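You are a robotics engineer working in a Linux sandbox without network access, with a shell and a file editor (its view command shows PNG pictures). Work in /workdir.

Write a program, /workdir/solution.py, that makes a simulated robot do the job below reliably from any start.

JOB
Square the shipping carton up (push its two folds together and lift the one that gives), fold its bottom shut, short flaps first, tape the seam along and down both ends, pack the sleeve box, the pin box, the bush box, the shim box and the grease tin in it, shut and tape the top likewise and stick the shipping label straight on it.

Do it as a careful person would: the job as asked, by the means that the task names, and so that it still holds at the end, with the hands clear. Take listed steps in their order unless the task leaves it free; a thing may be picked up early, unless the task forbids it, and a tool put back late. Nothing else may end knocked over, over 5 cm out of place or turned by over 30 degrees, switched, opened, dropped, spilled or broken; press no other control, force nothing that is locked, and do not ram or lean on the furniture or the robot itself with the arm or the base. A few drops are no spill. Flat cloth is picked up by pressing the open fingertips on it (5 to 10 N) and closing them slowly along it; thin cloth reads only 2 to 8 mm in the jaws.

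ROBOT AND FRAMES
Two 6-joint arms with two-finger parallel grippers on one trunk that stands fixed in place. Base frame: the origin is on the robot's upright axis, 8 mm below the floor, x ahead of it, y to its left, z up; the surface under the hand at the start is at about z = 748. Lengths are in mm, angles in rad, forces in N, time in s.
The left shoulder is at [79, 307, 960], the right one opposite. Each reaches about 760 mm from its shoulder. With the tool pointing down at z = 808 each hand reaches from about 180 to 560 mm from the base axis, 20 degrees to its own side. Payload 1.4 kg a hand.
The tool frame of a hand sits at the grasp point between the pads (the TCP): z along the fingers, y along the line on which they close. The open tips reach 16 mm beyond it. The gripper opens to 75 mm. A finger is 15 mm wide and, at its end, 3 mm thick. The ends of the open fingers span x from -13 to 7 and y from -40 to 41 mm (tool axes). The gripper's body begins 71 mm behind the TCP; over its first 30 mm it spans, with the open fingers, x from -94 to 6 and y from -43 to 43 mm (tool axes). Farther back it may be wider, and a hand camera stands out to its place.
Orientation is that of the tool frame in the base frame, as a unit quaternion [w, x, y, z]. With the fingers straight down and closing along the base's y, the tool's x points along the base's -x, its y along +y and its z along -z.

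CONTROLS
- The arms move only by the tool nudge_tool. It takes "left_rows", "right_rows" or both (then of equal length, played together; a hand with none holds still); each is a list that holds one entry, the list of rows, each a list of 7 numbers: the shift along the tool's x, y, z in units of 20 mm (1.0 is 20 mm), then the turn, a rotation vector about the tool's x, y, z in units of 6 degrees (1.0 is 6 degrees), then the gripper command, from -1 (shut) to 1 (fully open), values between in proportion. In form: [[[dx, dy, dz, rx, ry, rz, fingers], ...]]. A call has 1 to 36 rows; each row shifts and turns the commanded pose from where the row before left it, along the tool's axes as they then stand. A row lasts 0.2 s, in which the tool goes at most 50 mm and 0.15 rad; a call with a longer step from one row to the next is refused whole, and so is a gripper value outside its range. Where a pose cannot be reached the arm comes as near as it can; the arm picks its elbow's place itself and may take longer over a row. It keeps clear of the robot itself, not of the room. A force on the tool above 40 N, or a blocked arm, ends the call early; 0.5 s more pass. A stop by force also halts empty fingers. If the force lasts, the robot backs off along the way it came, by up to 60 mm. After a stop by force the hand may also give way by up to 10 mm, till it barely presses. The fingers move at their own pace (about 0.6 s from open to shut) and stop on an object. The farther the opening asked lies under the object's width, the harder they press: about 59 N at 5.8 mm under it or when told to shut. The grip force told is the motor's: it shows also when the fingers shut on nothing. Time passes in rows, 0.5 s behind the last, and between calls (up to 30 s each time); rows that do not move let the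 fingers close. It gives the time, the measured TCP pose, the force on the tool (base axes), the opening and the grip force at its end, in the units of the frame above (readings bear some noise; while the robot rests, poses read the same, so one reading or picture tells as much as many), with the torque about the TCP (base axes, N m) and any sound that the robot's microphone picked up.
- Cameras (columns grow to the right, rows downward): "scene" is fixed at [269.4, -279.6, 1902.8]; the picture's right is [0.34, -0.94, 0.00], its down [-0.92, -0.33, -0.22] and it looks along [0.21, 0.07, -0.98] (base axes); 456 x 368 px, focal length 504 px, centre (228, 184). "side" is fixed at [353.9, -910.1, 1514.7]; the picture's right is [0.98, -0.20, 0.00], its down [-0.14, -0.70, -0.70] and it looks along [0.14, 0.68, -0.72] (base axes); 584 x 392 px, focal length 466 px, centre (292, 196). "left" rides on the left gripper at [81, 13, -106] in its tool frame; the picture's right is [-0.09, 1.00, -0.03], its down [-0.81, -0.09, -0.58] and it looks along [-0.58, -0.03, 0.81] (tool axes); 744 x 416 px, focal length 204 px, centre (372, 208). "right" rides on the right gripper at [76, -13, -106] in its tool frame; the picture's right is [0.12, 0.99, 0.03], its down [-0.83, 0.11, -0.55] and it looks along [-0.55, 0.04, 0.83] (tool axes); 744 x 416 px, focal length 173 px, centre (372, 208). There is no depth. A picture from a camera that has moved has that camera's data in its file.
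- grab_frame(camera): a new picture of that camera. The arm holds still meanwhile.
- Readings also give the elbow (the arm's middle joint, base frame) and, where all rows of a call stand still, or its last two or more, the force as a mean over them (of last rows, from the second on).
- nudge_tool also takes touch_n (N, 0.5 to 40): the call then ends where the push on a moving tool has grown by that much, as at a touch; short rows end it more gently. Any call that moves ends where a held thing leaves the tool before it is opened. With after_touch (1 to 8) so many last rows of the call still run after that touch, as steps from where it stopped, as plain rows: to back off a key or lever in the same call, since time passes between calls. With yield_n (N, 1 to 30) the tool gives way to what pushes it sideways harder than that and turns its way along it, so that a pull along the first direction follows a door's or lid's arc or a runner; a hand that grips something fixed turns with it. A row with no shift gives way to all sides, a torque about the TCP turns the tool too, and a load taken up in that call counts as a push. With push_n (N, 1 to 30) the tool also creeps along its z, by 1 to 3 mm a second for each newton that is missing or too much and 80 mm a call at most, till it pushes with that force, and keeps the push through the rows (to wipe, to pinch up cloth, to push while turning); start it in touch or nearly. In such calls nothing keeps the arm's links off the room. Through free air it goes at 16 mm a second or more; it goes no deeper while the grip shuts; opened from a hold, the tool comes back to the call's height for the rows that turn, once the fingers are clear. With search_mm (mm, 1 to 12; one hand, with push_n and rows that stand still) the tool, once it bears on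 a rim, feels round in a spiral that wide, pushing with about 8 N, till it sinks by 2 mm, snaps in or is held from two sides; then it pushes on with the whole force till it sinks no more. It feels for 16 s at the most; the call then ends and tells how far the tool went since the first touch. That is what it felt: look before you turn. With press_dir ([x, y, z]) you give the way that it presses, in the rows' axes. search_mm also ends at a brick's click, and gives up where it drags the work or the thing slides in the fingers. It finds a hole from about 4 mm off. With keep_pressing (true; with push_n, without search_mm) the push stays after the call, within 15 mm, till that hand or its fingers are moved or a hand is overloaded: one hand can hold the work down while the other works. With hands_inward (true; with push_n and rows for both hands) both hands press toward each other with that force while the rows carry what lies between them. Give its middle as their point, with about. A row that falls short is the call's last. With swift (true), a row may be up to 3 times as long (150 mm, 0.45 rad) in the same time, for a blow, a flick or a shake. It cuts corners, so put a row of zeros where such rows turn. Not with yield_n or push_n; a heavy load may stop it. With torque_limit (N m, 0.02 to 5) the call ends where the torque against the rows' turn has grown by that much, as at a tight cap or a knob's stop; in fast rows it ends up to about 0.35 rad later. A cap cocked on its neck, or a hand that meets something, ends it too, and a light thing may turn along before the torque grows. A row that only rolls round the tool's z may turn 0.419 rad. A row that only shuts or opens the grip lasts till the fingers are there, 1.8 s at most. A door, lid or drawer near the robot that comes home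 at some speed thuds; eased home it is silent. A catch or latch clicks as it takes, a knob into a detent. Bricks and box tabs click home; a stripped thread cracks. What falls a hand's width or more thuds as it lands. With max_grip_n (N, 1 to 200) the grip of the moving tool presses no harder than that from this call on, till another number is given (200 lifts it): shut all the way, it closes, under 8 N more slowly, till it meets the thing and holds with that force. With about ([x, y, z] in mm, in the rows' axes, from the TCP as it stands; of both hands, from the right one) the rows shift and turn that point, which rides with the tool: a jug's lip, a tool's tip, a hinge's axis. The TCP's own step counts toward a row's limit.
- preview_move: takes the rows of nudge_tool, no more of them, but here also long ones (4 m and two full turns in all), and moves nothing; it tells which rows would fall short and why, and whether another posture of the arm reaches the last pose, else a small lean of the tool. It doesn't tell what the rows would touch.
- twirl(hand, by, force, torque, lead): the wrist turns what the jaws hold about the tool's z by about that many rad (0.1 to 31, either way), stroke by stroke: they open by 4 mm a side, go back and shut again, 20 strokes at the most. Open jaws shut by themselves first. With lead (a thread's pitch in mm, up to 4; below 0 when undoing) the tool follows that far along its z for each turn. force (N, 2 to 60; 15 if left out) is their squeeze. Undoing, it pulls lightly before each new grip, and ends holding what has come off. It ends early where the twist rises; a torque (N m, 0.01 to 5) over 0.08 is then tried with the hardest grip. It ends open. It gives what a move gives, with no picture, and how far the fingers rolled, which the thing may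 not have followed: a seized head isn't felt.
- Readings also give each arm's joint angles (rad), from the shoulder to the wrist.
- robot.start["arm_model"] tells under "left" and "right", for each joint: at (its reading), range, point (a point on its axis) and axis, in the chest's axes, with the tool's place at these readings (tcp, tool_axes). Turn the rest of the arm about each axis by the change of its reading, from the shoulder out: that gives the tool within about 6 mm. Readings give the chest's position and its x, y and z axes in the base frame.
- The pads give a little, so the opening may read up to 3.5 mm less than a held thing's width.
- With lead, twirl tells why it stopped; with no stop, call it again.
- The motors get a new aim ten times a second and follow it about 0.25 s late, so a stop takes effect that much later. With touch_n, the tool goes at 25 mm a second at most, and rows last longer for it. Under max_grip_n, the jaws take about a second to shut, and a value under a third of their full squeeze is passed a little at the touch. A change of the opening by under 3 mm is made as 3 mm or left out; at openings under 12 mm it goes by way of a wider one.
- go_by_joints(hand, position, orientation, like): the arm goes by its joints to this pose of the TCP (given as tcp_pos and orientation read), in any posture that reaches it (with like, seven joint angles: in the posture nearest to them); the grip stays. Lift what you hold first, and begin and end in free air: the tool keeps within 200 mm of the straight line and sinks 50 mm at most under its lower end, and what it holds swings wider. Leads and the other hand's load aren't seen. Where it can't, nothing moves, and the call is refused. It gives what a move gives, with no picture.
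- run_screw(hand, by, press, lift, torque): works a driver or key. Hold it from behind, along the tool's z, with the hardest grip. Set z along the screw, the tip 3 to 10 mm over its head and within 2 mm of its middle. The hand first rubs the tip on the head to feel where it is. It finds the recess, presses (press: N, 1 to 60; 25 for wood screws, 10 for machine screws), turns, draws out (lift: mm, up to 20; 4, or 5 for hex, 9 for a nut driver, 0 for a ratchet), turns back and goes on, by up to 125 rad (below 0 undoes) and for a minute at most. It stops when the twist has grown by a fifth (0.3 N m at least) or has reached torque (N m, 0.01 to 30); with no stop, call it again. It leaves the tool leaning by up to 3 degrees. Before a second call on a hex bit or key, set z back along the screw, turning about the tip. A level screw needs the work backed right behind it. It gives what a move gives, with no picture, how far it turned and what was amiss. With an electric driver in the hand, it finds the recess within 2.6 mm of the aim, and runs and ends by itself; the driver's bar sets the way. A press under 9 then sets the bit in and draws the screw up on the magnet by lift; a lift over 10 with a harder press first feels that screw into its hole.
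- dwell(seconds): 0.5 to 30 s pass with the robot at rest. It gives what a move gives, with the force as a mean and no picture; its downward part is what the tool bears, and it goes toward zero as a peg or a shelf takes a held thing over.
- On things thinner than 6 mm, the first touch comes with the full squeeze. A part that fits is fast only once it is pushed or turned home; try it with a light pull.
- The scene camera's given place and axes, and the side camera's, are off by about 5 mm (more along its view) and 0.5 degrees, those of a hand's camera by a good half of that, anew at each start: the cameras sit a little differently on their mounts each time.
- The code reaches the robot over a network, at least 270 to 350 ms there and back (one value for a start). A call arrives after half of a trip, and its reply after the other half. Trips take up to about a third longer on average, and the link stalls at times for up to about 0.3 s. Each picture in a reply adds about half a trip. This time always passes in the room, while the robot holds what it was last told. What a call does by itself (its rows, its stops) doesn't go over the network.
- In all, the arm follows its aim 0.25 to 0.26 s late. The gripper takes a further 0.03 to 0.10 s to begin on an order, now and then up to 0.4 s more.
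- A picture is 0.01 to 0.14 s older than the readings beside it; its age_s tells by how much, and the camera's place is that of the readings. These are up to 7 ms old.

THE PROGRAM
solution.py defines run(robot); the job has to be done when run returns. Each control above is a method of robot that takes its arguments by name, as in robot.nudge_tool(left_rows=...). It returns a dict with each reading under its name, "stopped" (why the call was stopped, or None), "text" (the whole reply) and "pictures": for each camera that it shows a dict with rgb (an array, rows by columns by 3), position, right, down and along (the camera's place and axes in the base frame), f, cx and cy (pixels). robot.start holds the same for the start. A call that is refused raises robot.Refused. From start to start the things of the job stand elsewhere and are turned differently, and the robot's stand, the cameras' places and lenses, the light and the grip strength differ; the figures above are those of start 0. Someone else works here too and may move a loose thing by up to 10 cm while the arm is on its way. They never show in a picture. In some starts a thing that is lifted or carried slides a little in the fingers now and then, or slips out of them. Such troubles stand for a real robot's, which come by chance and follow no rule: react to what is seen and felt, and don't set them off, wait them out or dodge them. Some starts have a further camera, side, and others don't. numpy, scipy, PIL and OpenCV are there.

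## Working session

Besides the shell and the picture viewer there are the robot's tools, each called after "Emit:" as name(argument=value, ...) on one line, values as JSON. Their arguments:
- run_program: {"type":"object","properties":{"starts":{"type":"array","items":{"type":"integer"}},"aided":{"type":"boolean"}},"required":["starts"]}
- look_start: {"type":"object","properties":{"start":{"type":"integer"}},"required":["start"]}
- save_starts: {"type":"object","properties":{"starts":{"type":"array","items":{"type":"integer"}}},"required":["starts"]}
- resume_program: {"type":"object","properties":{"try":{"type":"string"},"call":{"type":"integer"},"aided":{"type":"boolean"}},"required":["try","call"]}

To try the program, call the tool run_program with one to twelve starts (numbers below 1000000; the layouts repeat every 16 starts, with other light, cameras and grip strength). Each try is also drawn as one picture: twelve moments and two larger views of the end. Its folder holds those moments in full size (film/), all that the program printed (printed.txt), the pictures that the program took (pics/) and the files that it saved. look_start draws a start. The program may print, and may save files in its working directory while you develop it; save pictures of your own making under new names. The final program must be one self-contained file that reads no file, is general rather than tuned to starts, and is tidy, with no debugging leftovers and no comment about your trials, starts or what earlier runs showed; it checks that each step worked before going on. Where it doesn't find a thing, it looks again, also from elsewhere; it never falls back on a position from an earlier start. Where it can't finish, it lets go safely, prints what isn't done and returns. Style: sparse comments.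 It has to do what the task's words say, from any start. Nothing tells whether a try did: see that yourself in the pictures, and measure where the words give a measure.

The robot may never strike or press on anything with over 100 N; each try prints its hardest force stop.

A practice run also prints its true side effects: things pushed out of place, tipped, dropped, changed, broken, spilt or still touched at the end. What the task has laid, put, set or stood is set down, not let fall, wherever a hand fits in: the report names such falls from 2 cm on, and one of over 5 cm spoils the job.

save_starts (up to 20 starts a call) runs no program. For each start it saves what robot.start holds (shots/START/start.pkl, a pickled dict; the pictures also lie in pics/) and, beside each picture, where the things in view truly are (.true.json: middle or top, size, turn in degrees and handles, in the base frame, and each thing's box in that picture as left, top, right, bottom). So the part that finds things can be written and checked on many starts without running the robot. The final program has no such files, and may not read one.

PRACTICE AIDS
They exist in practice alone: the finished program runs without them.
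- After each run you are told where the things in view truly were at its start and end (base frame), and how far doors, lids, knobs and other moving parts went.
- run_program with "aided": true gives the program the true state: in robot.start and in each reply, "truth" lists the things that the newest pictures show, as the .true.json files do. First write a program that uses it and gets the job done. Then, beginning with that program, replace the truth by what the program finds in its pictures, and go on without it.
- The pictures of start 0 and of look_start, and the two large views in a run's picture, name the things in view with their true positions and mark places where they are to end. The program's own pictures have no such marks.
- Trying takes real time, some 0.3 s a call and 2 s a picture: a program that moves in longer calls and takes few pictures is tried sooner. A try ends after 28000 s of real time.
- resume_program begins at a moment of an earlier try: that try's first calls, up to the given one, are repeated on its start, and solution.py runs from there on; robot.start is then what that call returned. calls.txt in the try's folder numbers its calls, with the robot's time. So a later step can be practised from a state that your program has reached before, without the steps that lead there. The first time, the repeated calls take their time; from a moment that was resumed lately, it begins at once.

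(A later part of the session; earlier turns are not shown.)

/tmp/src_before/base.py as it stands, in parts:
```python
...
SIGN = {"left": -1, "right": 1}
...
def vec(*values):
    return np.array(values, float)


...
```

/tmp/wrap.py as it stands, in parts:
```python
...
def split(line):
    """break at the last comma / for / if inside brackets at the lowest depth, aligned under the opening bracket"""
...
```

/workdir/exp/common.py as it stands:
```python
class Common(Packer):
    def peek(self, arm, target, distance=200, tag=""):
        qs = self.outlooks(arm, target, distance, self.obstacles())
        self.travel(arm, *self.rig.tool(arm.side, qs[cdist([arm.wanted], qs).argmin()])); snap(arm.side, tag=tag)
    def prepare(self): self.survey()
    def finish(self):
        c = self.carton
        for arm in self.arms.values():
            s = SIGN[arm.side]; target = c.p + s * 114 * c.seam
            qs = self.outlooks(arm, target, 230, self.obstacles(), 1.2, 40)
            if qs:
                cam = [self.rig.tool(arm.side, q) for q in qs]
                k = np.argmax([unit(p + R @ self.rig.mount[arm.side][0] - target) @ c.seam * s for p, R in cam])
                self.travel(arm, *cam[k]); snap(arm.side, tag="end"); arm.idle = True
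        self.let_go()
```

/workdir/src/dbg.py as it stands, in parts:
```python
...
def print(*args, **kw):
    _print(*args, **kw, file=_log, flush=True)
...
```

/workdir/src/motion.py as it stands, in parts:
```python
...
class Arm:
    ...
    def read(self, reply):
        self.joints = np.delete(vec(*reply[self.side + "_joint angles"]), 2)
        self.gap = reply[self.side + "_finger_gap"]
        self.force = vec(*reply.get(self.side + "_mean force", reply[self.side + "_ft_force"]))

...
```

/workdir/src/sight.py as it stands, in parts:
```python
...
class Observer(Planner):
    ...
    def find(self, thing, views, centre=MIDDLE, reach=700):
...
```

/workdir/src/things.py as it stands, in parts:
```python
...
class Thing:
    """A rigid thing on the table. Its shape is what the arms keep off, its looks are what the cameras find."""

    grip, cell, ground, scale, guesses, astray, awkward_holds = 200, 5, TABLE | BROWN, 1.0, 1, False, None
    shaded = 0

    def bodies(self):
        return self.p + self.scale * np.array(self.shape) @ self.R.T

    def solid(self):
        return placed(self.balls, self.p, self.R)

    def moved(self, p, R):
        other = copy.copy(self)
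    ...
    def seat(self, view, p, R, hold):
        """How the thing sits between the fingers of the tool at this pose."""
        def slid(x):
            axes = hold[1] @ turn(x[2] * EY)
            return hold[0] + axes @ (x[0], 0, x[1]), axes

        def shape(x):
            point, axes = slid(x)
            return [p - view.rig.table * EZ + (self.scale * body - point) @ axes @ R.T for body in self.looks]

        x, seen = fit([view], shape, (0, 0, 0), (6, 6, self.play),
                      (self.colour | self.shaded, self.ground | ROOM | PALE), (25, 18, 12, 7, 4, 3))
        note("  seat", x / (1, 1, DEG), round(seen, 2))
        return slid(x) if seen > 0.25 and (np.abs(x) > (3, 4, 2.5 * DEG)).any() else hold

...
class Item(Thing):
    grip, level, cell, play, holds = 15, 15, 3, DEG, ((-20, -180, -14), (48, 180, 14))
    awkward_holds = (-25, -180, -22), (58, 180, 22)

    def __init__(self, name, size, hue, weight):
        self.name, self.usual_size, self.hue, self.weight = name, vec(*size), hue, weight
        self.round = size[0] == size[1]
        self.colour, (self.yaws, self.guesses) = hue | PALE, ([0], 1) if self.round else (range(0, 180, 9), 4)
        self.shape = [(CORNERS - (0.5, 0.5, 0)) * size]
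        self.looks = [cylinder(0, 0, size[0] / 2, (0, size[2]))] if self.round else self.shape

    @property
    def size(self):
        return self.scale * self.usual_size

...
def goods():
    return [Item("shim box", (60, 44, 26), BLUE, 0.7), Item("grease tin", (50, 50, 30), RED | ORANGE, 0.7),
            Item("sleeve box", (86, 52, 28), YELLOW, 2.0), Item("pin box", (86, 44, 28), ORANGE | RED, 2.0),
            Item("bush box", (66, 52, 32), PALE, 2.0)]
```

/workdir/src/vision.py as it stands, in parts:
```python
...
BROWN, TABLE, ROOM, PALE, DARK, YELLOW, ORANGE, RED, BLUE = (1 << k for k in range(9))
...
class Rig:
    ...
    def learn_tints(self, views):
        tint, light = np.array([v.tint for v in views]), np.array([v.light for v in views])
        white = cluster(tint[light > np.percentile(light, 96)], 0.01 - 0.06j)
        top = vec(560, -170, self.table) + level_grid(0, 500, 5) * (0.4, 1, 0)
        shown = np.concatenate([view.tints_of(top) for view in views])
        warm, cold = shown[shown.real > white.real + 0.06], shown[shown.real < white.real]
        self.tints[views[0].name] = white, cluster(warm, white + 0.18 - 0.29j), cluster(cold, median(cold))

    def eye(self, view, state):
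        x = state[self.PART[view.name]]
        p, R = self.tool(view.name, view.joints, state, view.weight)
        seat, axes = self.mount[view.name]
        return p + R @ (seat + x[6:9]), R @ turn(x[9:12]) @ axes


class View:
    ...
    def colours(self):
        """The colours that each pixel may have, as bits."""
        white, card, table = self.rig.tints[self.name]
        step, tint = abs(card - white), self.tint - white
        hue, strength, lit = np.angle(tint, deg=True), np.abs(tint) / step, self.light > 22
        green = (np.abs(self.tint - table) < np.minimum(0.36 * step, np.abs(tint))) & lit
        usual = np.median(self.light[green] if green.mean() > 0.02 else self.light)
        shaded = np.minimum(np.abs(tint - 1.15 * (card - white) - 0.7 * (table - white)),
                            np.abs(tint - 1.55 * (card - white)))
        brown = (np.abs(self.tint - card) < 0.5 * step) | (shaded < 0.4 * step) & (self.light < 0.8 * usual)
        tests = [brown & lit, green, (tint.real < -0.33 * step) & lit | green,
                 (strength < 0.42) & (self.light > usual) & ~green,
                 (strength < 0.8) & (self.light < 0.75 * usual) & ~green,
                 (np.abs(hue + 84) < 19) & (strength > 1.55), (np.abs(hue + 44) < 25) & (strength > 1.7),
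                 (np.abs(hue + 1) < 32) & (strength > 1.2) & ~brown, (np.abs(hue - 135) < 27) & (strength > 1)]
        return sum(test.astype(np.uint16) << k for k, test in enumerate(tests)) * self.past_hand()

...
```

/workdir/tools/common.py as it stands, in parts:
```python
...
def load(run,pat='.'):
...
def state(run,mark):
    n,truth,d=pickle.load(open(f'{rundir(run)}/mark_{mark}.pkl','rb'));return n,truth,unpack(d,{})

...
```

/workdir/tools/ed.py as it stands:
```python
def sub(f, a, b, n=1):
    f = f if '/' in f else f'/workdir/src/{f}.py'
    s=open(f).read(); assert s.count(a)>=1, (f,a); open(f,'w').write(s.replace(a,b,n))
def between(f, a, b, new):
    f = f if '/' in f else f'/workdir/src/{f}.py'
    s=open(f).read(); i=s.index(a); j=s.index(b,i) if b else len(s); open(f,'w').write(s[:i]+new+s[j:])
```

```bash
cd /workdir && sed -n 1,380p src/job.py
```

```text
def roller_at(point, pull, lean, hold):
    """The tool's pose for the gun's roller at this point, with the handle leant (degrees) the way of the pull."""
    down = -math.cos(lean * DEG) * EZ - math.sin(lean * DEG) * pull
    R = frame(cross(EZ, pull), down)
    return point + R @ (hold[0] - ROLLER), R @ hold[1], 0


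def roller_edge(hold):
    return (ROLLER - hold[0]) @ hold[1], EZ @ hold[1]


def attempts(done, complaint, count=4):
    """Goes round till something is done."""
    for attempt in range(count + 1):
        if done():
            return
        if attempt == count:
            raise Failure(complaint)
        yield attempt


WORK = Gun.hold(20, 180)
FINGER_RIDGES = np.array([(x, y, -40) for x in (0, -35) for y in (-9, 9)])


class Packer(Handler):
    def drag(self, way, yaw):
        """Slides and turns (degrees) the flat carton under the open fingertips."""
        carton, right = self.carton, self.right
        path = [carton.p + t * way + (body - carton.p) @ turn(t * yaw * DEG * EZ).T
                for t in (0.3, 0.6, 1) for body in carton.bodies()]

        def pose(t, heading, tilt, across):
            point = carton.p + t * way + across * turn(t * yaw * DEG * EZ) @ carton.ahead + 6.3 * EZ
            return tip_at(point, hand(level(heading + t * yaw), tilt), 75, TIP + 5 * EX)

        style = self.arrange(lambda *style: [(path, {"right": pose(t, *style)}) for t in (0, 1)],
                             (-40, 0, -40), (70, 20, 40), "slide the carton", path)
        self.withdraw(self.left)
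        self.travel(right, *shifted(pose(0, *style), 30 * EZ))
        self.go(right, pose(0, *style), at(push=-12 * EZ), at(push=5 * unit(way) - 12 * EZ), speed=40)
        end = pose(1, *style)
        for _ in range(3):
            self.go(right, at(right.aim[0] + (end[0] - right.p) * (1, 1, 0), end[1]), speed=40, spin=0.15, rest=1)
            note("dragged", right.p - end[0], ang("w"))
        self.go(right, (*end, -12 * EZ), at(push=NO_PUSH), shifted(end, 40 * EZ))
        before, carton.p, carton.R = copy.copy(carton), carton.p + way, turn(yaw * DEG * EZ) @ carton.R
        self.watch(before, opening=0)

    def square(self):
        carton, least = self.carton, 90.5
        for _ in attempts(lambda: carton.opening > least * DEG, "the carton does not stay square", 10):
            least -= 1.5 * (carton.opening > 80 * DEG)
            if carton.opening < 8 * DEG:
                self.lay_ready()
            self.push_over()

    def lay_ready(self):
        """Brings the flat carton's folds within reach, and across the right arm, which is too stiff lengthwise."""
        def wish(x, y, yaw):
            # It turns under the fingertips only while it slides.
            return 1 + min((math.hypot(x, y) - 5 * abs(yaw)) / 30, (yaw - self.carton.turn_to(-18) / DEG) / 22)

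        for enough in (0.5, 0.4, 0.3):
            x, y, yaw = self.site(self.carton, Packer.push_over, (-100, -140, -28), (170, 140, 28), enough, wish)
            if math.hypot(x, y) < 8:
                break
            self.drag(vec(x, y, 0), yaw)

    def push_over(self):
        """Holds the lower layer by the left fold, and lifts the right fold and pushes it over toward that."""
        carton, left, right = self.carton, self.left, self.right
        c, u, v, flat = carton.origin(), carton.R[:, 0], carton.R[:, 1], carton.opening < 8 * DEG
        first, last = max(1, carton.opening / DEG - 3), 80 if flat else 146
        shapes = {angle: carton.opened(angle + 1).bodies() for angle in (first, 134, 90, 60)}
        run_up = 16 * u + 30 * EZ if flat else 32 * u

        def pin(along, tilt, lean):
            return tip_at(c + along * u - max(108, 125 - first / 2) * v + CARD * EZ, hand(v, tilt, lean, 90))

        def scoop(angle, across, lean, heading, roll):
            R = turn(heading * DEG * EZ) @ hand(v, 0, lean, roll)
            radial, radius = math.cos(angle * DEG) * u + math.sin(angle * DEG) * EZ, max(130, 146 - angle / 2)
            point = c + 110 * u + across * v + CARD * EZ + radius * radial - 6 * cross(radial, v)
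            return tip_at(point, R, 75, TIP - 40.5 * EY)

        def plan(*style):
            yield shapes[first], {"left": (*shifted(pin(*style[:3]), -15 * v * flat), -12 * EZ)}
            for angle, blocks in shapes.items():
                yield blocks, {"left": pin(*style[:3]),
                               "right": shifted(scoop(angle, *style[3:]), 16 * u * (angle == first))}
            yield shapes[first], {"right": shifted(scoop(first, *style[3:]), run_up)}
            if flat:
                yield (), {"right": shifted(scoop(25, *style[3:]), 32 * u + 12 * v)}

        def arc(start, end):
            return [scoop(angle, *style[3:]) for angle in np.linspace(start, end, 2 + int(abs(end - start) / 10))[1:]]

        style = self.arrange(plan, (12 if flat else -20, 30, -25, -36, 34, -30, -20),
                             (30, 36 + first / 3, 10, -20, 50, 20, 20), "square the carton", shapes[134] + 25 * EZ)
        reached = first
        if self.pin_down(pin(*style[:3]), v, flat):
            pose, pinned = scoop(first, *style[3:]), left.p[2]
            self.travel(right, *shifted(pose, run_up))
            self.go(right, shifted(pose, 16 * u), speed=30)
            self.settle(right, within=1)
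            self.go(right, shifted(pose, 14 * u - 5 * EZ), shifted(pose, -9 * u - 5 * EZ), speed=20, rest=1)
            note("scoop1", (right.p - pose[0]) @ carton.R, ang("w"))
            while reached < last and -2.5 < left.p[2] - pinned < 4:
                start, reached = reached, min(last, reached + 7 + reached / 3)
                self.go(right, *arc(start, reached), speed=min(70, 20 + reached))
                note("  ", round(reached), round(left.p[2] - pinned, 1), (right.p - right.aim[0]) @ carton.R, ang("w"))
            self.robot.dwell(seconds=2 if flat else 10)
            start, reached = reached, max(first, 0.75 * reached - 19)
            self.go(right, *arc(start, reached), speed=70)
            self.go(right, shifted(scoop(reached, *style[3:]), 45 * u), speed=25)
        self.go(left, at(push=NO_PUSH), at(left.aim[0] + 25 * EZ - (30 if reached > 8 else 5) * v))
        left.idle = right.idle = True
        vars(carton).update(vars(carton.opened(reached + 1)))
        self.watch(*map(carton.opened, (2, 25, 55, 85)), opening=0.15)

    def pin_down(self, pose, inward, flat):
        """Presses the left fingertips on the lower flap; of a flat carton only a rim stands out, which is felt for."""
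        left = self.left

        def press(pose):
            self.go(left, pose, speed=20, rest=1)
            touch = left.p[2]
            self.go(left, at(push=1.5 * inward - 12 * EZ), rest=2)
            note("  pin", touch - pose[0][2], left.p - pose[0], ang("w"))
            return touch, left.p[2]

        self.travel(left, *shifted(pose, 25 * EZ - 20 * inward))
        if not flat:
            self.go(left, shifted(pose, 8 * EZ - 5 * inward), speed=40)
            self.settle(left)
            press(shifted(pose, -5 * EZ))
            return True
        touch, table = press(shifted(pose, -12 * EZ - 15 * inward))
        pose = shifted(pose, (touch + CARD + 4.5 - pose[0][2]) * EZ)
        for _ in range(4):
            self.go(left, at(push=NO_PUSH), at(left.aim[0] + 16 * EZ), shifted(pose, -15 * inward),
                    shifted(pose, -8 * inward), speed=40)
            self.settle(left, within=1)
            self.go(left, shifted(pose, 6 * inward), speed=20, rest=1)
            note("pin0", (left.p - pose[0]) @ self.carton.R)
            step = press(shifted(pose, 7 * inward - 9 * EZ))[1] - table
            note("step", round(step, 1))
            if 1.8 < step < 5.5:
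                return True
            pose = shifted(pose, np.clip(CARD - step, -1.5, 1) * EZ + 4 * inward)
        return False

    def tip_up(self, x, y, heading):
        """Stands the lying carton on its far end: lifts its upper flap, carries it pinched and eases it over."""
        carton, arm = self.carton, self.right
        u, v, yaw = carton.seam, carton.ahead, carton.turn_to(heading)
        own = carton.bodies() - carton.p
        flap = int(np.argmax(own.mean(1) @ (EZ - v)))
        far, near, half = (own @ v).max(), (own @ v).min(), own[..., 2].max()
        heel, tip = far * v - half * EZ, (near + 22) * v + (half - CARD / 2) * EZ
        first, last = carton.p + heel, vec(x, y, self.rig.table) - turn(yaw * EZ) @ (half * v)
        stages = {}
        for angle in (0, 8, 16, 25, 32, 37, 42, 47, 52, 55, 65, 74, 82, 90):
            t = np.clip((angle - 32) / 20, 0, 1)
            R = turn(t * yaw * EZ) @ turn(-angle * DEG * u)
            p = first + t * (last - first) - R @ heel + 25 * (25 < angle < 55) * EZ
            stages[angle] = p, R, p + np.delete(own, flap, axis=0) @ R.T

        def pose(angle, style, opening, back=0):
            p, R, _ = stages[angle]
            along, heading = style
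            askew = turn((angle - np.clip(angle, 25, 65)) * DEG * u)
            return tip_at(p + R @ (tip + along * u - back * v),
                          R @ askew @ hand(v, 90, heading, -90 * SIGN[arm.side]), opening)

        def plan(*style):
            yield 0.97 - abs(style[0] - 3) / 45
            for angle, opening, back in ((0, 40, 31), (90, 40, 30), (65, 0, 0), (52, 0, 0), (32, 0, 0), (25, 0, 0),
                                         (0, 40, 0)):
                yield stages[angle][2], {arm.side: pose(angle, style, opening, back)}

        style = self.arrange(plan, (-50, -40), (50, 40), "stand the carton up",
                             [body for p, R, _ in list(stages.values())[4:] for body in p + own @ R.T])
        self.travel(arm, *pose(0, style, 40, 31))
        self.go(arm, pose(0, style, 40), speed=50)
        self.settle(arm)
        self.go(arm, *[pose(a, style, 16) for a in (0, 8, 16, 25)], speed=50, rest=1)
        self.grip(arm, 0)
        note(ang("w"), arm.p - arm.aim[0], arm.gap)
        reached, before = 25, copy.copy(carton)
        if arm.gap > 1:
            self.go(arm, at(push=1.7 * EZ), *[pose(a, style, 0) for a in (32, 37, 42, 47, 52)],
                    speed=70, spin=0.3, rest=1)
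            self.settle(arm, within=4)
            note(ang("w"), arm.p - arm.aim[0], arm.gap)
            reached = 52
        if arm.gap > 1:
            self.go(arm, (*pose(55, style, 0), NO_PUSH), pose(65, style, 0), pose(74, style, 0), speed=45, spin=0.3)
            note(ang("w"), arm.p - arm.aim[0], arm.gap)
            reached = 74
        if arm.gap > 1:
            self.go(arm, pose(82, style, 16), pose(90, style, 16), speed=45, spin=0.3, rest=1)
            reached = 90
        self.go(arm, at(opening=40, push=NO_PUSH), at(), pose(reached, style, 40, 35), speed=60)
        arm.idle = True
        carton.p, carton.R = stages[90][0], stages[90][1] @ carton.R
        self.watch(*[before] * (reached < 90), opening=0.1, flaps=0.1)

    def shift(self, x, y, heading, within=21):
        """Slides the standing carton."""
        carton = self.carton
        for _ in range(3):
            yaw, way = carton.turn_to(heading), vec(x, y, carton.p[2]) - carton.p
            if np.linalg.norm(way) < within and abs(yaw) < within / 3 * DEG:
                break
            self.clasp([(carton.p + t * way, turn(t * yaw * EZ), 0) for t in np.linspace(0, 1, 5)], 6 + carton.upper,
                       (75, 0, 5), (80, 0, 27))

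    def lay_over(self):
        """Rolls the standing carton onto its far side."""
        carton = self.carton
        held, stages = carton.p - 20 * carton.ahead, []
        for angle in range(0, 91, 15):
            R = turn(-angle * DEG * carton.seam)
            p = held + 0.6 * angle * carton.ahead
            p[2] = self.rig.table - ((carton.bodies() - held) @ R.T)[..., 2].min() + 8 * (0 < angle < 60)
            stages.append((p, R, 0.9 * (0 < angle < 90)))
        self.clasp(stages, 7, (78, 0, 0), (88, 90, 0))

    def clasp(self, stages, squeeze, low, high):
        """Moves the carton between the left pads and the right fingertips through (held point, turn, lift) stages."""
        carton = self.carton
        u, v, held = carton.seam, carton.ahead, stages[0][0]
        path = [p + (carton.bodies() - held) @ R.T for p, R, _ in stages]
        yaws = [math.atan2(R @ u @ v, R @ u @ u) for _, R, _ in stages]

        def hands(k, style, off=0, force=squeeze):
            p, R, lift = stages[k]
            pitch, spin, up, tilt, lean, roll, follow = style
            pads = R @ turn(spin * DEG * u) @ hand(u, pitch)
            prop = turn((yaws[-1] / 2 + follow * (yaws[k] - yaws[-1] / 2)) * EZ) @ hand(v, tilt, lean, -roll)
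            return {"left": (*tip_at(p + up * EZ - (116 + off) * R @ u, pads, 50), lift * EZ + force * R @ u),
                    "right": (*tip_at(p + up * EZ + (117 + off) * R @ u, prop), lift * EZ - force * R @ u)}

        def plan(*style):
            for k in range(len(stages) - 1, -1, -2):
                yield path[k], hands(k, style)
            for k in (0, -1):
                yield path[k], hands(k, style, 25, 0)

        style = self.arrange(plan, (*low, 0, 25, 0, 0), (*high, 70, 70, 110, 1), "move the carton", np.vstack(path))
        for side, arm in self.arms.items():
            self.travel(arm, *hands(0, style, 25)[side][:3])
        self.move(**hands(0, style, 8, 0), speed=50)
        self.settle(*self.arms.values())
        self.both([hands(0, style, 0, force) for force in range(squeeze + 1)], speed=20)
        for k in range(1, len(stages)):
            self.both([hands(k, style)], speed=50, spin=0.3, rest=1)
        note(ang("w"), self.left.p - self.left.aim[0], self.right.p - self.right.aim[0])
        self.both([hands(-1, style, 0, force) for force in range(squeeze, -1, -1)] + [hands(-1, style, 25, 0)],
                  speed=40)
        self.left.idle = self.right.idle = True
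        before, (p, R, _) = copy.copy(carton), stages[-1]
        carton.p, carton.R = p + R @ (carton.p - held), R @ carton.R
        self.watch(before)

    def true_up(self):
        """Pushes the standing carton's two sharper edges together, each between the fingertips of a hand."""
        carton, skew = self.carton, np.sign(90 * DEG - self.carton.opening)

        def corner(opening):
            point = carton.R @ (LENGTH * EX + skew * WIDTH * vec(math.cos(opening), 0, math.sin(opening))) / 2
            return point * np.sign(point @ carton.seam)

        def fork(s, radius, force, tilt, lean, roll):
            R = hand(carton.ahead, tilt, s * lean, -s * roll)
            span = abs(R[:, 1] @ cross(EZ, out))
            return *tip_at(carton.p + 35 * EZ + s * (radius + 16 - 18 * span) * out, R, 36), -s * force * out

        def hands(style, radius, force=0):
            return {"left": fork(-1, radius, force, *style[:3]), "right": fork(1, radius, force, *style[3:])}

        def plan(*style):
            for _, R, *_ in hands(style, first).values():
                yield 1.3 * abs(R[:, 1] @ cross(EZ, out)) - 1.5 * abs(R[:, 1] @ out) - 0.2
            for blocks, radius in ((carton.bodies(), first + 25), (carton.bodies(), first), ((), last)):
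                yield blocks, hands(style, radius)

        out = unit(corner(carton.opening))
        first, last = np.linalg.norm([corner(carton.opening), corner(90 * DEG)], axis=1)
        style = self.arrange(plan, (-30, 10, -110) * 2, (70, 75, 130) * 2, "true the carton up")
        for side, arm in self.arms.items():
            self.travel(arm, *hands(style, first + 25)[side][:3])
        self.both([hands(style, first), hands(style, last, 1.1)], speed=20, rest=1)
        self.settle(*self.arms.values(), within=3)
        note("  true", ang("w"))
        self.both([hands(style, last + 5), hands(style, first + 25)], speed=30)
        self.left.idle = self.right.idle = True
        before, carton.opening = copy.copy(carton), 90 * DEG
        carton.R = turn(cross(unit(corner(90 * DEG)), out)) @ carton.R
        self.watch(before, opening=0.1)

    def bend(self, poses, first, last, force):
        """Follows the flaps from their first angles (one for each hand), pushing as hard as they turn out to need,
        and keeps the fingertips from sliding to the creases."""
        arms = [self.arms[side] for side in first]
        floor = vec(*first.values())
        angles, forces, spans, asked = floor, np.full(len(arms), force), 0 * floor, floor.min()
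        for _ in range(13):
            steps = np.linspace(asked, min(last, angles.min() + 12 + asked / 6), 5)[1:]
            asked = steps[-1]
            self.move(**{side: [poses(side, a, 0, f * min(1, a / 12), span) for a in np.maximum(steps, first[side])]
                         for side, f, span in zip(first, forces, spans)}, speed=40, rest=1)
            outward = {side: poses(side, asked, span=1)[0] - poses(side, asked)[0] for side in first}
            lag, slid = np.transpose([(unit(arm.push), outward[arm.side]) @ (arm.aim[0] - arm.p) for arm in arms])
            angles, forces = np.maximum(asked, floor) - lag, np.clip(forces + 0.09 * lag, 0.4 * force, 2 * force)
            note(" ", round(asked), angles, forces, slid - spans, ang("lbf", "rbf", "fbf", "kbf") if not self.carton.upper else ang("ltf", "rtf", "ftf", "ktf"))
            if asked == last and angles.min() > last - 3 or (slid - spans).max() > 32:
                break
            spans = np.clip(slid - 5, 0, 22)
        return np.clip(angles, 0, last)

    def crease(self, toward, goal, force, slope, low, high, aid=None):
        """Folds two opposite flaps at once, so that the pushes cancel. The right hand's flap faces this way."""
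        carton, before, ahead = self.carton, copy.deepcopy(self.carton), self.carton.ahead
        hinges = {side: carton.hinge(s * toward) for side, s in SIGN.items()}
        numbers = [hinge[0] for hinge in hinges.values()]
        start = min(0, *carton.flaps[carton.upper, numbers] / DEG + 5)
        whole = carton.bodies()
        rest = np.delete(whole, [3 * k + 1 + carton.upper for k in numbers + [1, 3]], axis=0)

        def plough(style, side):
            """The tool's axes, and its leading finger edge as inward + i upward and along the seam."""
            s = SIGN[side]
            tilt, lean, roll = np.reshape(style[1:], (2, 3))[int(s > 0)]
            R = hand(ahead, tilt, s * lean, -s * roll)
            edge = min(FINGER_RIDGES @ R.T, key=lambda edge: math.atan2(edge[2], -s * edge @ toward))
            return R, edge @ (1j * EZ - s * toward), edge @ carton.seam

        def pose(style, side, angle, off=0, force=0, span=0):
            s, (R, edge, along), tilt = SIGN[side], plough(style, side), max(0, slope - angle) * DEG
            point = on_flap(hinges[side], angle, FLAP - 19 * math.cos(tilt), 19 * math.sin(tilt))
            point += (s * style[0] * min(1, 0.4 + angle / 80) - 19 * along / abs(edge) * (slope > 30)) * carton.seam
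            point -= 55 * carton.seam * bool(aid and s < 0)
            slant = turn(max(slope, angle) * DEG * cross(hinges[side][2], EZ))
            inward = -slant @ hinges[side][2]
            return *tip_at(point - (off + 3) * inward + span * slant @ EZ, R), force * inward

        def plan(*style):
            yield 1 - style[0] / 80
            for side in SIGN if slope > 30 else ():
                yield 1.1 - abs(90 - np.angle(plough(style, side)[1], deg=True) - slope) / 15
            for blocks, angle, off in ((rest, goal, 0), (whole, start, 20), (rest, 0.6 * goal - 15, 20), (rest, 30, 0),
                                       (rest, 55, 0)):
                yield blocks, {side: pose(style, side, angle, off) for side in SIGN}
            for up in (0, 70) if aid else ():
                yield (), {"left": pose(style, "left", aid), "right": self.bar(up)}

        def touch(*sides):
            for side in sides:
                self.travel(self.arms[side], *poses(side, start, 20)[:3])
            self.move(**{side: poses(side, start, 8) for side in sides}, speed=40)
            self.settle(*[self.arms[side] for side in sides])
            self.move(**{side: poses(side, 0) for side in sides}, speed=20)

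        poses = functools.partial(pose, self.arrange(plan, low, high, "fold the flaps"))
        if aid:
            away = self.hold_down(numbers[0], aid, [poses("left", 0, 20), poses("left", aid)])
            touch("left")
            self.bend(poses, {"left": 0}, aid, force)
            carton.flaps[carton.upper, numbers[0]] = aid * DEG
            self.go(self.right, at(push=NO_PUSH), away, speed=70)
            note("away", ang("ltf", "rtf", "ftf", "ktf"))
            touch("right")
        else:
            touch("left", "right")
        reached = self.bend(poses, {"left": aid or 0, "right": 0}, goal, force)
        self.robot.dwell(seconds=4)
        ways = dict(zip(("left", "right"), np.linspace(reached, 0.6 * reached - 15, 6).T))
```

```bash
cd /workdir && sed -n 380,736p src/job.py
```

```text
        ways = dict(zip(("left", "right"), np.linspace(reached, 0.6 * reached - 15, 6).T))
        self.move(**{side: [poses(side, a, 0, force * max(0, 1 - k / 3)) for k, a in enumerate(back)]
                     + [poses(side, back[-1], 25)] for side, back in ways.items()}, speed=50)
        self.left.idle = self.right.idle = True
        doubts = np.zeros((2, 4))
        carton.flaps[carton.upper, numbers], doubts[carton.upper] = 0.59 * reached * DEG, 0.15
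        halves = copy.deepcopy(carton), copy.deepcopy(carton)
        for half, number in zip(halves, numbers):
            half.flaps[carton.upper, number] = 12 * DEG
        self.watch(before, *halves, flaps=doubts)
        stayed = np.linalg.norm(carton.p - before.p) < 30 and carton.seam @ before.seam > math.cos(0.25)
        return stayed and carton.flaps[carton.upper, numbers].min() > (0.59 * goal - 14) * DEG

    def hold_down(self, number, angle, helpers):
        """Lays the right fingers along both short flaps, clear of a long flap at this angle; gives the way out."""
        carton, right = self.carton, self.right
        ajar = self.obstacles()
        carton.flaps[carton.upper, 1::2] = 88 * DEG
        flaps = carton.flaps.copy()
        flaps[carton.upper] = np.roll([angle, 150, -7, 150], number) * DEG
        blocks = carton.bodies(flaps=flaps)

        def plan(*style):
            for up in (-10, 30, 70):
                yield blocks, {"right": self.bar(up, *style)}
            for helper in helpers:
                yield (), {"right": self.bar(0, *style), "left": helper}

        style = self.arrange(plan, (-60, -24, -30, -22), (-52, 20, 6, 8), "hold the short flaps down", least=-0.2)
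        self.travel(right, *self.bar(70, *style), blocks=ajar)
        self.settle(right, within=2.5)
        self.go(right, (*self.bar(0, *style), -5 * EZ), speed=40, rest=1)
        note("bar", right.p - right.aim[0], ang("ltf", "rtf", "ftf", "ktf"))
        return self.bar(70, *style)

    def bar(self, up, along=-52, across=-3, tilt=-15, heading=-6):
        carton = self.carton
        R = turn(-tilt * DEG * carton.seam) @ turn(heading * DEG * EZ) @ hand(carton.seam, -40)
        return tip_at(carton.p + along * carton.seam + across * carton.ahead + (44 + up) * EZ, R)

    def fold_short_flaps(self):
        goal = 102 if self.carton.upper else 150
        return self.crease(self.carton.seam, goal, 4.1, 14, (0, *(-10, 15, 60) * 2), (0, *(40, 32, 120) * 2))

    def fold_long_flaps(self):
        aid = 38 if self.carton.upper and self.carton.flaps[1, ::2].max() < 20 * DEG else None
        return self.crease(-self.carton.ahead, 90, 5.2, 58, (0, 10, 48, 50, -35, 10, -30),
                           (40, 55, 65, 130, 10, 65, 50), aid)

    def make_room(self, step):
        """Slides the standing carton aside where a step would be cramped."""
        carton = self.carton
        x, y, yaw = self.site(copy.deepcopy(carton), step, (-50, -60, -12), (50, 60, 12), 0.1)
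        with contextlib.suppress(NoRoom):
            self.shift(*carton.p[:2] + (x, y), yaw - carton.turn_to(0) / DEG, 9)

    def shut(self):
        def folded():
            self.make_room(fold)
            return fold(self)

        self.make_room(Packer.fold_short_flaps)
        for _ in attempts(lambda: abs(self.carton.opening / DEG - 90) < 4 or self.carton.upper,
                          "the carton does not stay square"):
            self.true_up()
        for fold in (Packer.fold_short_flaps, Packer.fold_long_flaps):
            for _ in attempts(folded, "the flaps do not stay folded", 2):
                self.shift(*self.spot, 35)

    def pack(self):
        shim, tin, sleeve, pin, bush = self.items
        floor = 2 * CARD
        for item, side in ((sleeve, -1), (pin, 1)):
            self.stow(item, side * (item.size[0] / 2 + 4), floor)
        for item, side in ((tin, 0), (bush, -1), (shim, 1)):
            self.stow(item, side * (item.size[0] / 2 + tin.size[0] / 2 + 6), floor + pin.size[2])
        self.watch(flaps=[[0], [0.15]])

    @persistent
    def stow(self, item, along, height):
        """Sets the item on the carton's middle line."""
        carton, right = self.carton, self.right
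        blocks = carton.bodies()
        goal = item.moved(vec(*carton.p[:2], self.rig.table + height) + along * carton.seam, frame(EZ, carton.seam))

        def way_in(opening, hold, sway, swing):
            return [goal.moved(goal.p + sway * min(1, up / 50) * carton.seam,
                               turn(swing * DEG * max(0, up - 40) / 140 * carton.seam) @ goal.R).held(hold, opening, up)
                    for up in (195 - height, 110, 70, 40, 0)]

        def entry(tilt, flip, offset, sway, swing):
            yield 1 - abs(offset) / 2
            yield (LENGTH / 2 - abs(along + sway) - item.size[0] / 2 - 3) / 8
            for pose in way_in(item.width + 8, item.hold(tilt, 180 * (flip > 0), 0, offset), sway, swing):
                yield blocks, {"right": pose}

        tilt, flip, offset, *style = self.arrange(entry, (-20 if item.round else 8, -1, -1, -12, 0), (30, 1, 1, 12, 16),
                                                  f"pack the {item.name}", least=-0.4)
        hold = functools.partial(item.hold, tilt, offset=offset)
        self.fetch(item, hold, (-180, 180))
        right.hold = hold(180 * (flip > 0))
        self.travel(right, *way_in(0, right.hold, *style)[0])
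        self.check_hold(right)
        try:
            self.settle(right, within=2.5)
            self.go(right, *way_in(0, right.hold, *style)[:4], speed=70)
            self.put(right, goal, item.width + 8)
        except Missed:
            note("SLIPPED in the carton")
            right.unload()
        self.standing.remove(item)
        way_out = way_in(right.opening, right.hold, *style)[2::-1]
        self.go(right, *[pose for pose in way_out if pose[0][2] > right.aim[0][2] - 5], speed=100)
        right.idle = True
        shown = evidence([self.view("right")], goal.top(), item.colour, BROWN).mean()
        note("  packed", round(shown, 2))
        if shown < -0.4:
            raise Missed(f"the {item.name} is not in the carton")

    def tape(self):
        """Rolls the gun up the right end, along the seam and down the left end; the left hand holds the carton."""
        carton, left, right = self.carton, self.left, self.right
        pull, far, top = -carton.seam, carton.ahead, carton.p + 50 * EZ
        flaps = carton.flaps.copy()
        flaps[carton.upper] = 90 * DEG
        blocks = carton.bodies(flaps=flaps)
        around = [*blocks, *self.obstacles(carton)]
        right.edge = roller_edge(right.hold)
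        error, low = np.zeros(3), -41 if carton.upper else -51

        def roller(along, up, lean, push=NO_PUSH):
            return *roller_at(top + error + along * pull + up * EZ, pull, lean, right.hold), push

        def straddle(up, along, heading, tilt, opening=50):
            return tip_at(top + along * pull + up * EZ, hand(turn(heading * DEG * EZ) @ -pull, tilt), opening,
                          TIP + 5 * EX)

        def steady(up, along, across, heading, tilt, roll):
            R = hand(turn(heading * DEG * EZ) @ -pull, tilt, 0, roll)
            return tip_at(top + along * pull + across * far + up * EZ, R, 0, TIP + 5 * EX)

        def plan(*style):
            for spot in ((128, low - 6, 55, -5 * pull), (128, 0, 55, -5 * pull), (88, 14, 52, -6 * EZ), (134, -20, 55),
                         (190, low, 25)):
                yield blocks, {"right": roller(*spot), "left": (*steady(3, *style[3:]), -22 * EZ)}
            for spot in ((-150, low, -3), (-45, 14, 10, -6 * EZ), (-128, 0, -3, 5 * pull)):
                yield blocks, {"right": roller(*spot), "left": (*straddle(3, *style[:3]), -16 * EZ)}
            yield blocks, {"left": straddle(62, *style[:3], 70)}
            yield blocks, {"right": roller(20, 14, 28), "left": shifted(steady(25, *style[3:]), 25 * far)}

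        def tell(tag):
            r = right.tip - top
            note(" ", tag, vec(r @ pull, r[2], r @ far), ang(), [l for l in self.last["text"].split("\n") if "heard" in l])

        def roll(along, up, lean, push):
            self.go(right, roller(along, up, lean, push), speed=30, spin=0.2, rest=1)
            tell((along, up))
            miss = top + along * pull + up * EZ - right.tip
            if abs(miss @ unit(push)) > 16:
                raise Missed("the roller has left the carton")
            error[:] += 0.6 * (miss - (miss @ unit(push)) * unit(push))

        style = self.arrange(plan, (15, -20, 35, -40, 30, -70, 35, -40), (65, 20, 62, 50, 50, 0, 68, 40),
                             "tape the seam")
        self.travel(left, *straddle(62, *style[:3], 70))
        self.settle(left)
        self.go(left, straddle(36, *style[:3], 70), (*straddle(0, *style[:3]), -16 * EZ), speed=25, rest=1)
        self.raise_gun(right)
        self.travel(right, *roller(-150, low, -3)[:3], around)
        self.check_hold(right)
        self.heard, right.edge = [], roller_edge(right.hold)
        for attempt in attempts(lambda: self.heard, "the tape does not stick", 3):
            self.go(right, at(push=NO_PUSH), at(right.aim[0] - 8 * attempt * pull), roller(-134, low, -3), speed=30)
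            self.settle(right)
            self.go(right, roller(-126, low, -3), at(push=(5 + attempt) * pull), speed=20, rest=2)
            tell("on")
            roll(-126, -10 + 3 * attempt, -3, (5 + attempt) * pull)
        self.go(right, roller(-126, 0, -3, 4 * pull), roller(-122, 20, 0, 2 * pull), roller(-80, 20, 5),
                speed=25, rest=1)
        self.settle(right, within=3)
        tell("over")
        self.go(right, roller(-80, 12, 5), at(push=-6 * EZ), speed=20, rest=1)
        tell("top")
        error += (right.tip - top - error - 10 * EZ) * EZ
        roll(-80, 12, 5, -6 * EZ)
        roll(-45, 12, 10, -6 * EZ)
        self.go(left, at(push=NO_PUSH), shifted(straddle(30, *style[:3]), 20 * pull))
        self.travel(left, *shifted(steady(25, *style[3:]), 25 * far), around)
        for along, lean in ((0, 22), (50, 38), (88, 52)):
            roll(along, 12, lean, -6 * EZ)
        under_edge = min(-18, right.tip[2] - top[2] - 29)
        self.go(left, steady(15, *style[3:]), steady(0, *style[3:]), at(push=-22 * EZ), speed=40)
        for along, force in ((105, 5), (112, 4), (119, 3), (126, 2)):
            self.go(right, roller(along, 12, 55, -force * EZ), speed=20, spin=0.2, rest=1)
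            tell(along)
            if right.tip[2] < top[2]:
                break
        error *= 0
        self.go(right, roller(134, under_edge, 55), speed=25, rest=1)
        self.settle(right, within=3)
        self.go(left, (*steady(0, *style[3:]), -22 * EZ), speed=40)
        tell("off")
        self.go(right, roller(126, under_edge, 55), speed=25)
        for up in (under_edge, -34, low - 6):
            roll(126, up, 55, -5 * pull)
        self.go(right, roller(135, low - 6, 45), roller(170, low, 20), roller(240, low, 10), speed=60, spin=0.3, rest=1)
        tell("cut")
        self.go(left, at(push=NO_PUSH), steady(40, *style[3:]))
        right.edge, left.idle = FINGER_EDGE, True
        if 11 * "rip" + "snap" not in "".join(self.heard) or self.heard[-1] != "snap":
            raise Missed("the tape has not run out whole")
        carton.flaps = flaps

    @persistent
    def take_gun(self, gun):
        self.fetch(gun, lambda heading: WORK, (180, 180), self.reserved)
        self.right.idle = True

    @persistent
    def stick(self, label):
        """Lays the label along the front flap, free end first, and presses it on."""
        left, right, carton = self.left, self.right, self.carton
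        blocks = carton.bodies()
        goal, u = carton.p + 50 * EZ - 34 * carton.R[:, 2], carton.seam

        def grasp(along, tilt, lean, roll):
            return hand(along, tilt, lean, math.copysign(90, roll))

        def pinch(back, up, opening, *style):
            return tip_at(label.p - (42 + back) * label.R[:, 1] + (75 + up) * EZ, grasp(label.R[:, 1], *style), opening)

        def lay(angle, opening, back, _, *style):
            point = goal + (57 - back - 101 * math.cos(angle * DEG)) * u + 101 * math.sin(angle * DEG) * EZ
            return tip_at(point, grasp(u, 62, *style), opening)

        def dab(along, up, heading, tilt, roll):
            return tip_at(goal + along * u + up * EZ, hand(level(heading), tilt, 0, roll))

        def plan(*style):
            yield 1 - abs(style[1]) / 60
            for back, up in ((35, 0), (0, 0), (20, 100)):
                yield blocks, {"left": pinch(back, up, 30, *style[:3])}
            yield blocks, {"left": shifted(lay(50, 0, 0, *style[:3]), 45 * EZ)}
            for along in (45, 0):
                yield blocks, {"right": dab(along, 2, *style[3:]), "left": lay(4, 0, 0, *style[:3])}

        def press(along):
            self.go(right, at(push=NO_PUSH), at(right.aim[0] + 12 * EZ), dab(along, 12, *style[3:]),
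                    dab(along, 0, *style[3:]), at(push=-8 * EZ), speed=40, rest=3)

        style = self.arrange(plan, (60, -36, -1, 0, 0, -90), (90, 36, 1.1, 120, 35, 90), "stick the label on")
        self.travel(left, *pinch(30, 70, 30, *style[:3]))
        self.confirm(left, label)
        self.go(left, pinch(35, 0, 30, *style[:3]), rest=1)
        self.settle(left)
        self.go(left, pinch(0, 0, 30, *style[:3]), speed=40, rest=1)
        self.settle(left)
        self.grip(left, 0)
        self.go(left, *[pinch(back, up, 0, *style[:3]) for back, up in ((0, 15), (5, 35), (15, 70), (20, 110))],
                speed=40, rest=1)
        bare = evidence([self.view("left")], label.top(), DARK, PALE | TABLE).mean()
        note("  bare", round(bare, 2), left.gap)
        if bare < 0:
            raise Missed("the label has not come off the feeder")
        left.carried = placed(np.c_[np.linspace((0, 20, -12), (0, 85, -45), 3), np.full(3, 38)], TIP,
                              left.aim[1].T @ label.R)
        self.travel(left, *shifted(lay(50, 0, 0, *style[:3]), 45 * EZ))
        left.unload()
        self.settle(left)
        snap("left", tag="label")
        self.go(left, *[lay(a, 0, 0, *style[:3]) for a in (50, 40, 30, 20, 10, 4)], speed=35, rest=1)
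        self.settle(left)
        self.travel(right, *dab(45, 25, *style[3:]))
        self.settle(right)
        for along in (45, 22, 0):
            press(along)
        self.go(left, lay(7, 10, 0, *style[:3]), rest=3)
        self.go(left, lay(7, 10, 40, *style[:3]), speed=30, rest=1)
        self.withdraw(left)
        for along in (-22, -45):
            press(along)
        self.go(right, at(push=NO_PUSH), dab(-45, 60, *style[3:]))
        right.idle = True
        stuck = label.moved(goal, frame(EZ, carton.ahead))
        stuck.looks = [label.looks[0] + 25 * EZ]
        seen = stuck.track(self.look_at(goal, 260))
        note("label", round(seen, 2), (stuck.p - goal) @ stuck.R, round(stuck.R[:, 0] @ u / DEG, 1))
        if seen < 0.3 or abs(stuck.R[:, 0] @ u) > 8 * DEG:
            raise Failure("the label does not lie straight on the carton")

    def stick_label(self):
        self.stick(self.label)

    def lay_out(self):
        """Decides where the carton is to be folded and taped, and clears that part of the table."""
        self.home = copy.copy(self.gun)
        far = max(0, 77 - self.bench.inland(vec(400, -170, 0)))
        self.spot = vec(420 + far, far - 185, 6 - far / 8)
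        self.tape_spot = vec(452 + far / 2, min(-215, self.label.p[1] - 205), 40)
        ghost = Carton(self.carton.p, self.carton.R, 90)
        ghost.flaps[0] = 90 * DEG
        self.reserved = [block(vec(0, -440, self.rig.table), 800 * EX, 560 * EY, 100 * EZ)]
        self.clear(cubes(ghost.placed(*self.spot, self.rig.table, 270).solid() + (0, 0, 0, 55)), self.gun)

    def stand_up(self, turned=0):
        spot = self.spot + (0, 0, turned)
        for _ in attempts(lambda: not self.carton.lying, "the carton does not stand up"):
            self.tip_up(*spot)
        self.shift(*spot, 35)

    def turn_for_tape(self):
        self.shift(*self.tape_spot)

    @persistent
    def seal(self, gun, put_away):
        carton = self.carton
        if self.right.load:
            self.set_aside(gun)
            self.watch()
        with contextlib.suppress(NoRoom):
            self.turn_for_tape()
        self.take_gun(gun)
        ajar = copy.deepcopy(carton)
        self.tape()
        put_away(gun)
        self.watch(ajar, flaps=0.1)
        if carton.flaps[carton.upper, ::2].min() < 65 * DEG:
            raise Missed("the tape does not hold")

    def seal_bottom(self):
        self.seal(self.gun, self.set_aside)

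    def seal_top(self):
        self.seal(self.gun, self.return_gun)

    def turn_over(self):
        carton, spot = self.carton, vec(max(440, self.spot[0]), -200, 8)
        spot += self.site(carton.placed(*spot, self.rig.table), Packer.lay_over, (-25, -110, -10), (40, 50, 12))
        self.spot += self.site(carton.placed(*self.spot, self.rig.table, 180), Packer.turn_for_tape,
                               (-25, -55, -6), (25, 10, 6), 0.25)
        for _ in attempts(lambda: carton.upper, "the carton does not turn over"):
            self.shift(*spot)
            self.lay_over()
            if carton.lying:
                self.stand_up(12)

    def return_gun(self, gun):
        home = self.home
        try:
            for _ in attempts(lambda: not self.right.load and np.abs(gun.solid() - home.solid()).max() < 40,
                              "it slips"):
                self.put_back(gun, home)
                self.locate(gun)
        except Failure as trouble:
            print(f"The tape gun is not back in its place: {trouble}.")
            if self.right.load:
                self.set_aside(gun)
```

```bash
cd /workdir && cp -r src /tmp/src_116 && cat tools/refind2.py && python3 - <<'E'
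exec(open('/workdir/tools/ed.py').read())
sub('vision','''        hue, strength, lit = np.angle(tint, deg=True), np.abs(tint) / step, self.light > 22
''','''        hue, strength, lit = np.angle(tint, deg=True), np.abs(tint) / min(step, 0.18 + step / 2), self.light > 22
''')
sub('vision','''        tests = [brown & lit, green,''','''        cream = (strength > 0.85) & (self.light > 1.25 * usual) & (np.angle(tint / (card - white)) < -0.2)
        tests = [brown & lit, green,''')
sub('vision','''(np.abs(hue + 84) < 19) & (strength > 1.55), (np''','''(np.abs(hue + 84) < 19) & ((strength > 1.55) | cream), (np''')
sub('things','''    shaded = 0
''','''    shaded = backdrop = 0
''')
sub('things','''(self.colour | self.shaded, self.ground | ROOM | PALE), (25''','''(self.colour | self.shaded & ~self.backdrop, self.ground | ROOM | PALE), (25''')
sub('things','''    awkward_holds = (-25, -180, -22), (58, 180, 22)
''','''    backdrop, awkward_holds = BROWN, ((-25, -180, -22), (58, 180, 22))
''')
sub('things','''        self.round = size[0] == size[1]
''','''        self.round, self.shaded = size[0] == size[1], BROWN if hue & (YELLOW | ORANGE) else 0
''')
E
diff -r /tmp/src_116 src
```

```text
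#!/usr/bin/env python3
"""refind2.py k n : relearn tints + find all on calibration pictures; prints least scores and shifts"""
exec(open('/workdir/tools/common.py').read())
if os.environ.get('X'): exec(open(os.environ['X']).read())
runs=list({os.path.basename(os.path.dirname(f)).split('start')[1]:os.path.basename(os.path.dirname(f)).replace('_start',':') for f in sorted(glob.glob('/workdir/runs/*/mark_prepare.pkl')) if int(f.split('/')[3][:3])>=86}.values())+['102:104']
for a in sys.argv[1:] or runs:
    _,T,S=state(a,'prepare' if os.path.exists(rundir(a)+'/mark_prepare.pkl') else 'fail');J=object.__new__(Packer);vars(J).update(vars(S));out=[]
    views=load(a,r'^00[0-5]')[:26]
    for side in SIGN:
        vs=[v for v in views[:6] if v.name==side];vs[0].rig.learn_tints(vs);J.rig.tints[side]=vs[0].rig.tints[side]
    for v in views: v.rig=J.rig;v.p,v.R=J.rig.eye(v,J.rig.state)
    old=[t.p for t in [J.label,J.gun]+J.items if hasattr(t,'p')]
    J.items=goods();J.standing=[J.carton]
    note=lambda *a: out.append([float(x) for x in a[3].split()[:2]]) if a[0]==' ' else 0
    J.find(J.bench,views,reach=1100)
    for it in [J.leaflet,J.label,J.gun]+J.items: J.find(it,views)
    out=np.array(out)*100
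    print(a.split(':')[1],*out[:4].min(0).astype(int),*out[4:].min(0).astype(int),*out.mean(0).astype(int),'d%d'%max([0]+[np.linalg.norm(t.p-o) for t,o in zip([J.label,J.gun]+J.items,old)]),flush=True)
diff -r /tmp/src_116/things.py src/things.py
130c130
<     shaded = 0
---
>     shaded = backdrop = 0
160c160
<                       (self.colour | self.shaded, self.ground | ROOM | PALE), (25, 18, 12, 7, 4, 3))
---
>                       (self.colour | self.shaded & ~self.backdrop, self.ground | ROOM | PALE), (25, 18, 12, 7, 4, 3))
244c244
<     awkward_holds = (-25, -180, -22), (58, 180, 22)
---
>     backdrop, awkward_holds = BROWN, ((-25, -180, -22), (58, 180, 22))
248c248
<         self.round = size[0] == size[1]
---
>         self.round, self.shaded = size[0] == size[1], BROWN if hue & (YELLOW | ORANGE) else 0
diff -r /tmp/src_116/vision.py src/vision.py
119c119
<         hue, strength, lit = np.angle(tint, deg=True), np.abs(tint) / step, self.light > 22
---
>         hue, strength, lit = np.angle(tint, deg=True), np.abs(tint) / min(step, 0.18 + step / 2), self.light > 22
124a125
>         cream = (strength > 0.85) & (self.light > 1.25 * usual) & (np.angle(tint / (card - white)) < -0.2)
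128c129
<                  (np.abs(hue + 84) < 19) & (strength > 1.55), (np.abs(hue + 44) < 25) & (strength > 1.7),
---
>                  (np.abs(hue + 84) < 19) & ((strength > 1.55) | cream), (np.abs(hue + 44) < 25) & (strength > 1.7),
```

```bash
cd /workdir && python3 - <<'E' > /tmp/runs.txt
import glob,os
runs=list({os.path.basename(os.path.dirname(f)).split('start')[1]:os.path.basename(os.path.dirname(f)).replace('_start',':') for f in sorted(glob.glob('/workdir/runs/*/mark_prepare.pkl')) if int(f.split('/')[3][:3])>=86 and len(glob.glob(os.path.dirname(f)+'/d/*.pkl'))>=26}.values())
print(*runs)
E
cat /tmp/runs.txt | wc -w; A=$(tr ' ' '\n' < /tmp/runs.txt | awk 'NR%2'); B=$(tr ' ' '\n' < /tmp/runs.txt | awk 'NR%2==0'); export OMP_NUM_THREADS=1; (timeout 550 python3 tools/refind2.py $A > /tmp/rA.txt 2>&1 &  timeout 550 python3 tools/refind2.py $B > /tmp/rB.txt 2>&1; wait); paste /tmp/rA.txt /tmp/rB.txt
```

```text
49
32 39 51 52 72 54 76 d0	33 50 49 48 69 60 78 d1
34 43 53 59 80 57 81 d1	35 51 56 57 74 60 78 d11
36 44 55 49 64 54 76 d2	37 50 56 43 65 54 79 d2
38 48 52 44 76 56 80 d2	39 43 53 54 69 59 77 d1
41 52 48 56 76 60 80 d0	42 50 47 50 67 57 78 d3
43 40 55 52 64 55 77 d5	44 35 48 51 68 52 74 d1
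45 47 56 37 86 58 85 d3	46 50 57 54 83 57 82 d4
47 50 48 39 69 54 77 d5	48 46 57 52 73 55 77 d1
51 41 57 62 79 59 80 d4	56 50 63 51 83 57 83 d3
61 43 59 52 75 57 79 d2	63 45 51 48 76 54 79 d3
65 42 48 52 80 56 80 d0	69 50 55 46 66 55 78 d1
73 47 45 55 71 58 78 d4	75 43 48 56 53 57 73 d1
78 51 56 54 82 58 83 d5	80 44 55 49 75 55 79 d0
82 46 56 46 77 56 79 d1	84 46 55 37 62 54 76 d1
87 47 59 59 72 58 81 d1	83 49 56 62 69 61 78 d1
86 45 59 52 76 55 81 d4	90 47 48 51 55 57 75 d1
92 39 47 39 62 51 72 d18	94 49 55 52 79 57 82 d5
109 43 57 53 76 56 82 d3	97 46 53 55 85 57 83 d2
104 49 61 48 80 55 83 d8	5001 51 47 52 62 59 78 d2
5003 44 54 46 52 57 77 d3	5007 45 55 55 83 55 80 d5
5011 54 54 54 78 59 81 d1	210 43 56 50 74 55 79 d0
213 50 54 56 78 56 80 d0	215 43 60 54 76 57 82 d0
218 47 48 49 59 55 77 d0	220 44 52 55 60 54 72 d2
221 45 56 54 81 58 83 d0	222 45 54 55 82 58 83 d0
229 48 48 56 73 56 80 d0	
```

```bash
cd /workdir && cat > /tmp/rf.py <<'E'
exec(open('/workdir/tools/common.py').read())
for a in sys.argv[1:]:
    _,T,S=state(a,'prepare');J=object.__new__(Packer);vars(J).update(vars(S))
    views=load(a,r'^00[0-5]')[:26]
    for side in SIGN:
        vs=[v for v in views[:6] if v.name==side];vs[0].rig.learn_tints(vs);J.rig.tints[side]=vs[0].rig.tints[side]
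    for v in views: v.rig=J.rig;v.p,v.R=J.rig.eye(v,J.rig.state)
    old=[t.p for t in [J.label,J.gun]+J.items]
    J.items=goods();J.standing=[J.carton]
    note=lambda *a:0
    J.find(J.bench,views,reach=1100)
    for it in [J.leaflet,J.label,J.gun]+J.items: J.find(it,views)
    for t,o in zip([J.label,J.gun]+J.items,old):
        if np.linalg.norm(t.p-o)>4:
            k=[n for n in T if t.name in n][0];c=vec(*T[k]['centre'])
            print(a,t.name,'old',(o-c)[:2].round(),'new',(t.p-c)[:2].round())
E
grep -o '[0-9]*:\(35\|92\|104\|43\|47\|78\|94\|5007\)\b' /tmp/runs.txt | xargs env OMP_NUM_THREADS=1 python3 /tmp/rf.py
```

```text
089:35 bush box old [  9. -22.] new [ -1. -17.]
092:43 tape gun old [-12.  -7.] new [-15.  -3.]
096:47 tape gun old [13.  4.] new [8. 7.]
099:78 tape gun old [15. -4.] new [11. -1.]
101:92 tape gun old [-10. -27.] new [-12.  -9.]
102:94 tape gun old [12. -3.] new [ 8. -0.]
104:104 tape gun old [13.  1.] new [7. 8.]
104:5007 tape gun old [10.  0.] new [6. 4.]
```

```bash
cd /workdir && ./build.py final && python3 tools/lint.py; wc -l solution.py; cp solution.py /tmp/final_117.py
```

```text
once []
undefined set()
2289 lines; >125: 0 max 120
['# It turns under the fingertips only while it slides.']
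2288 solution.py
```

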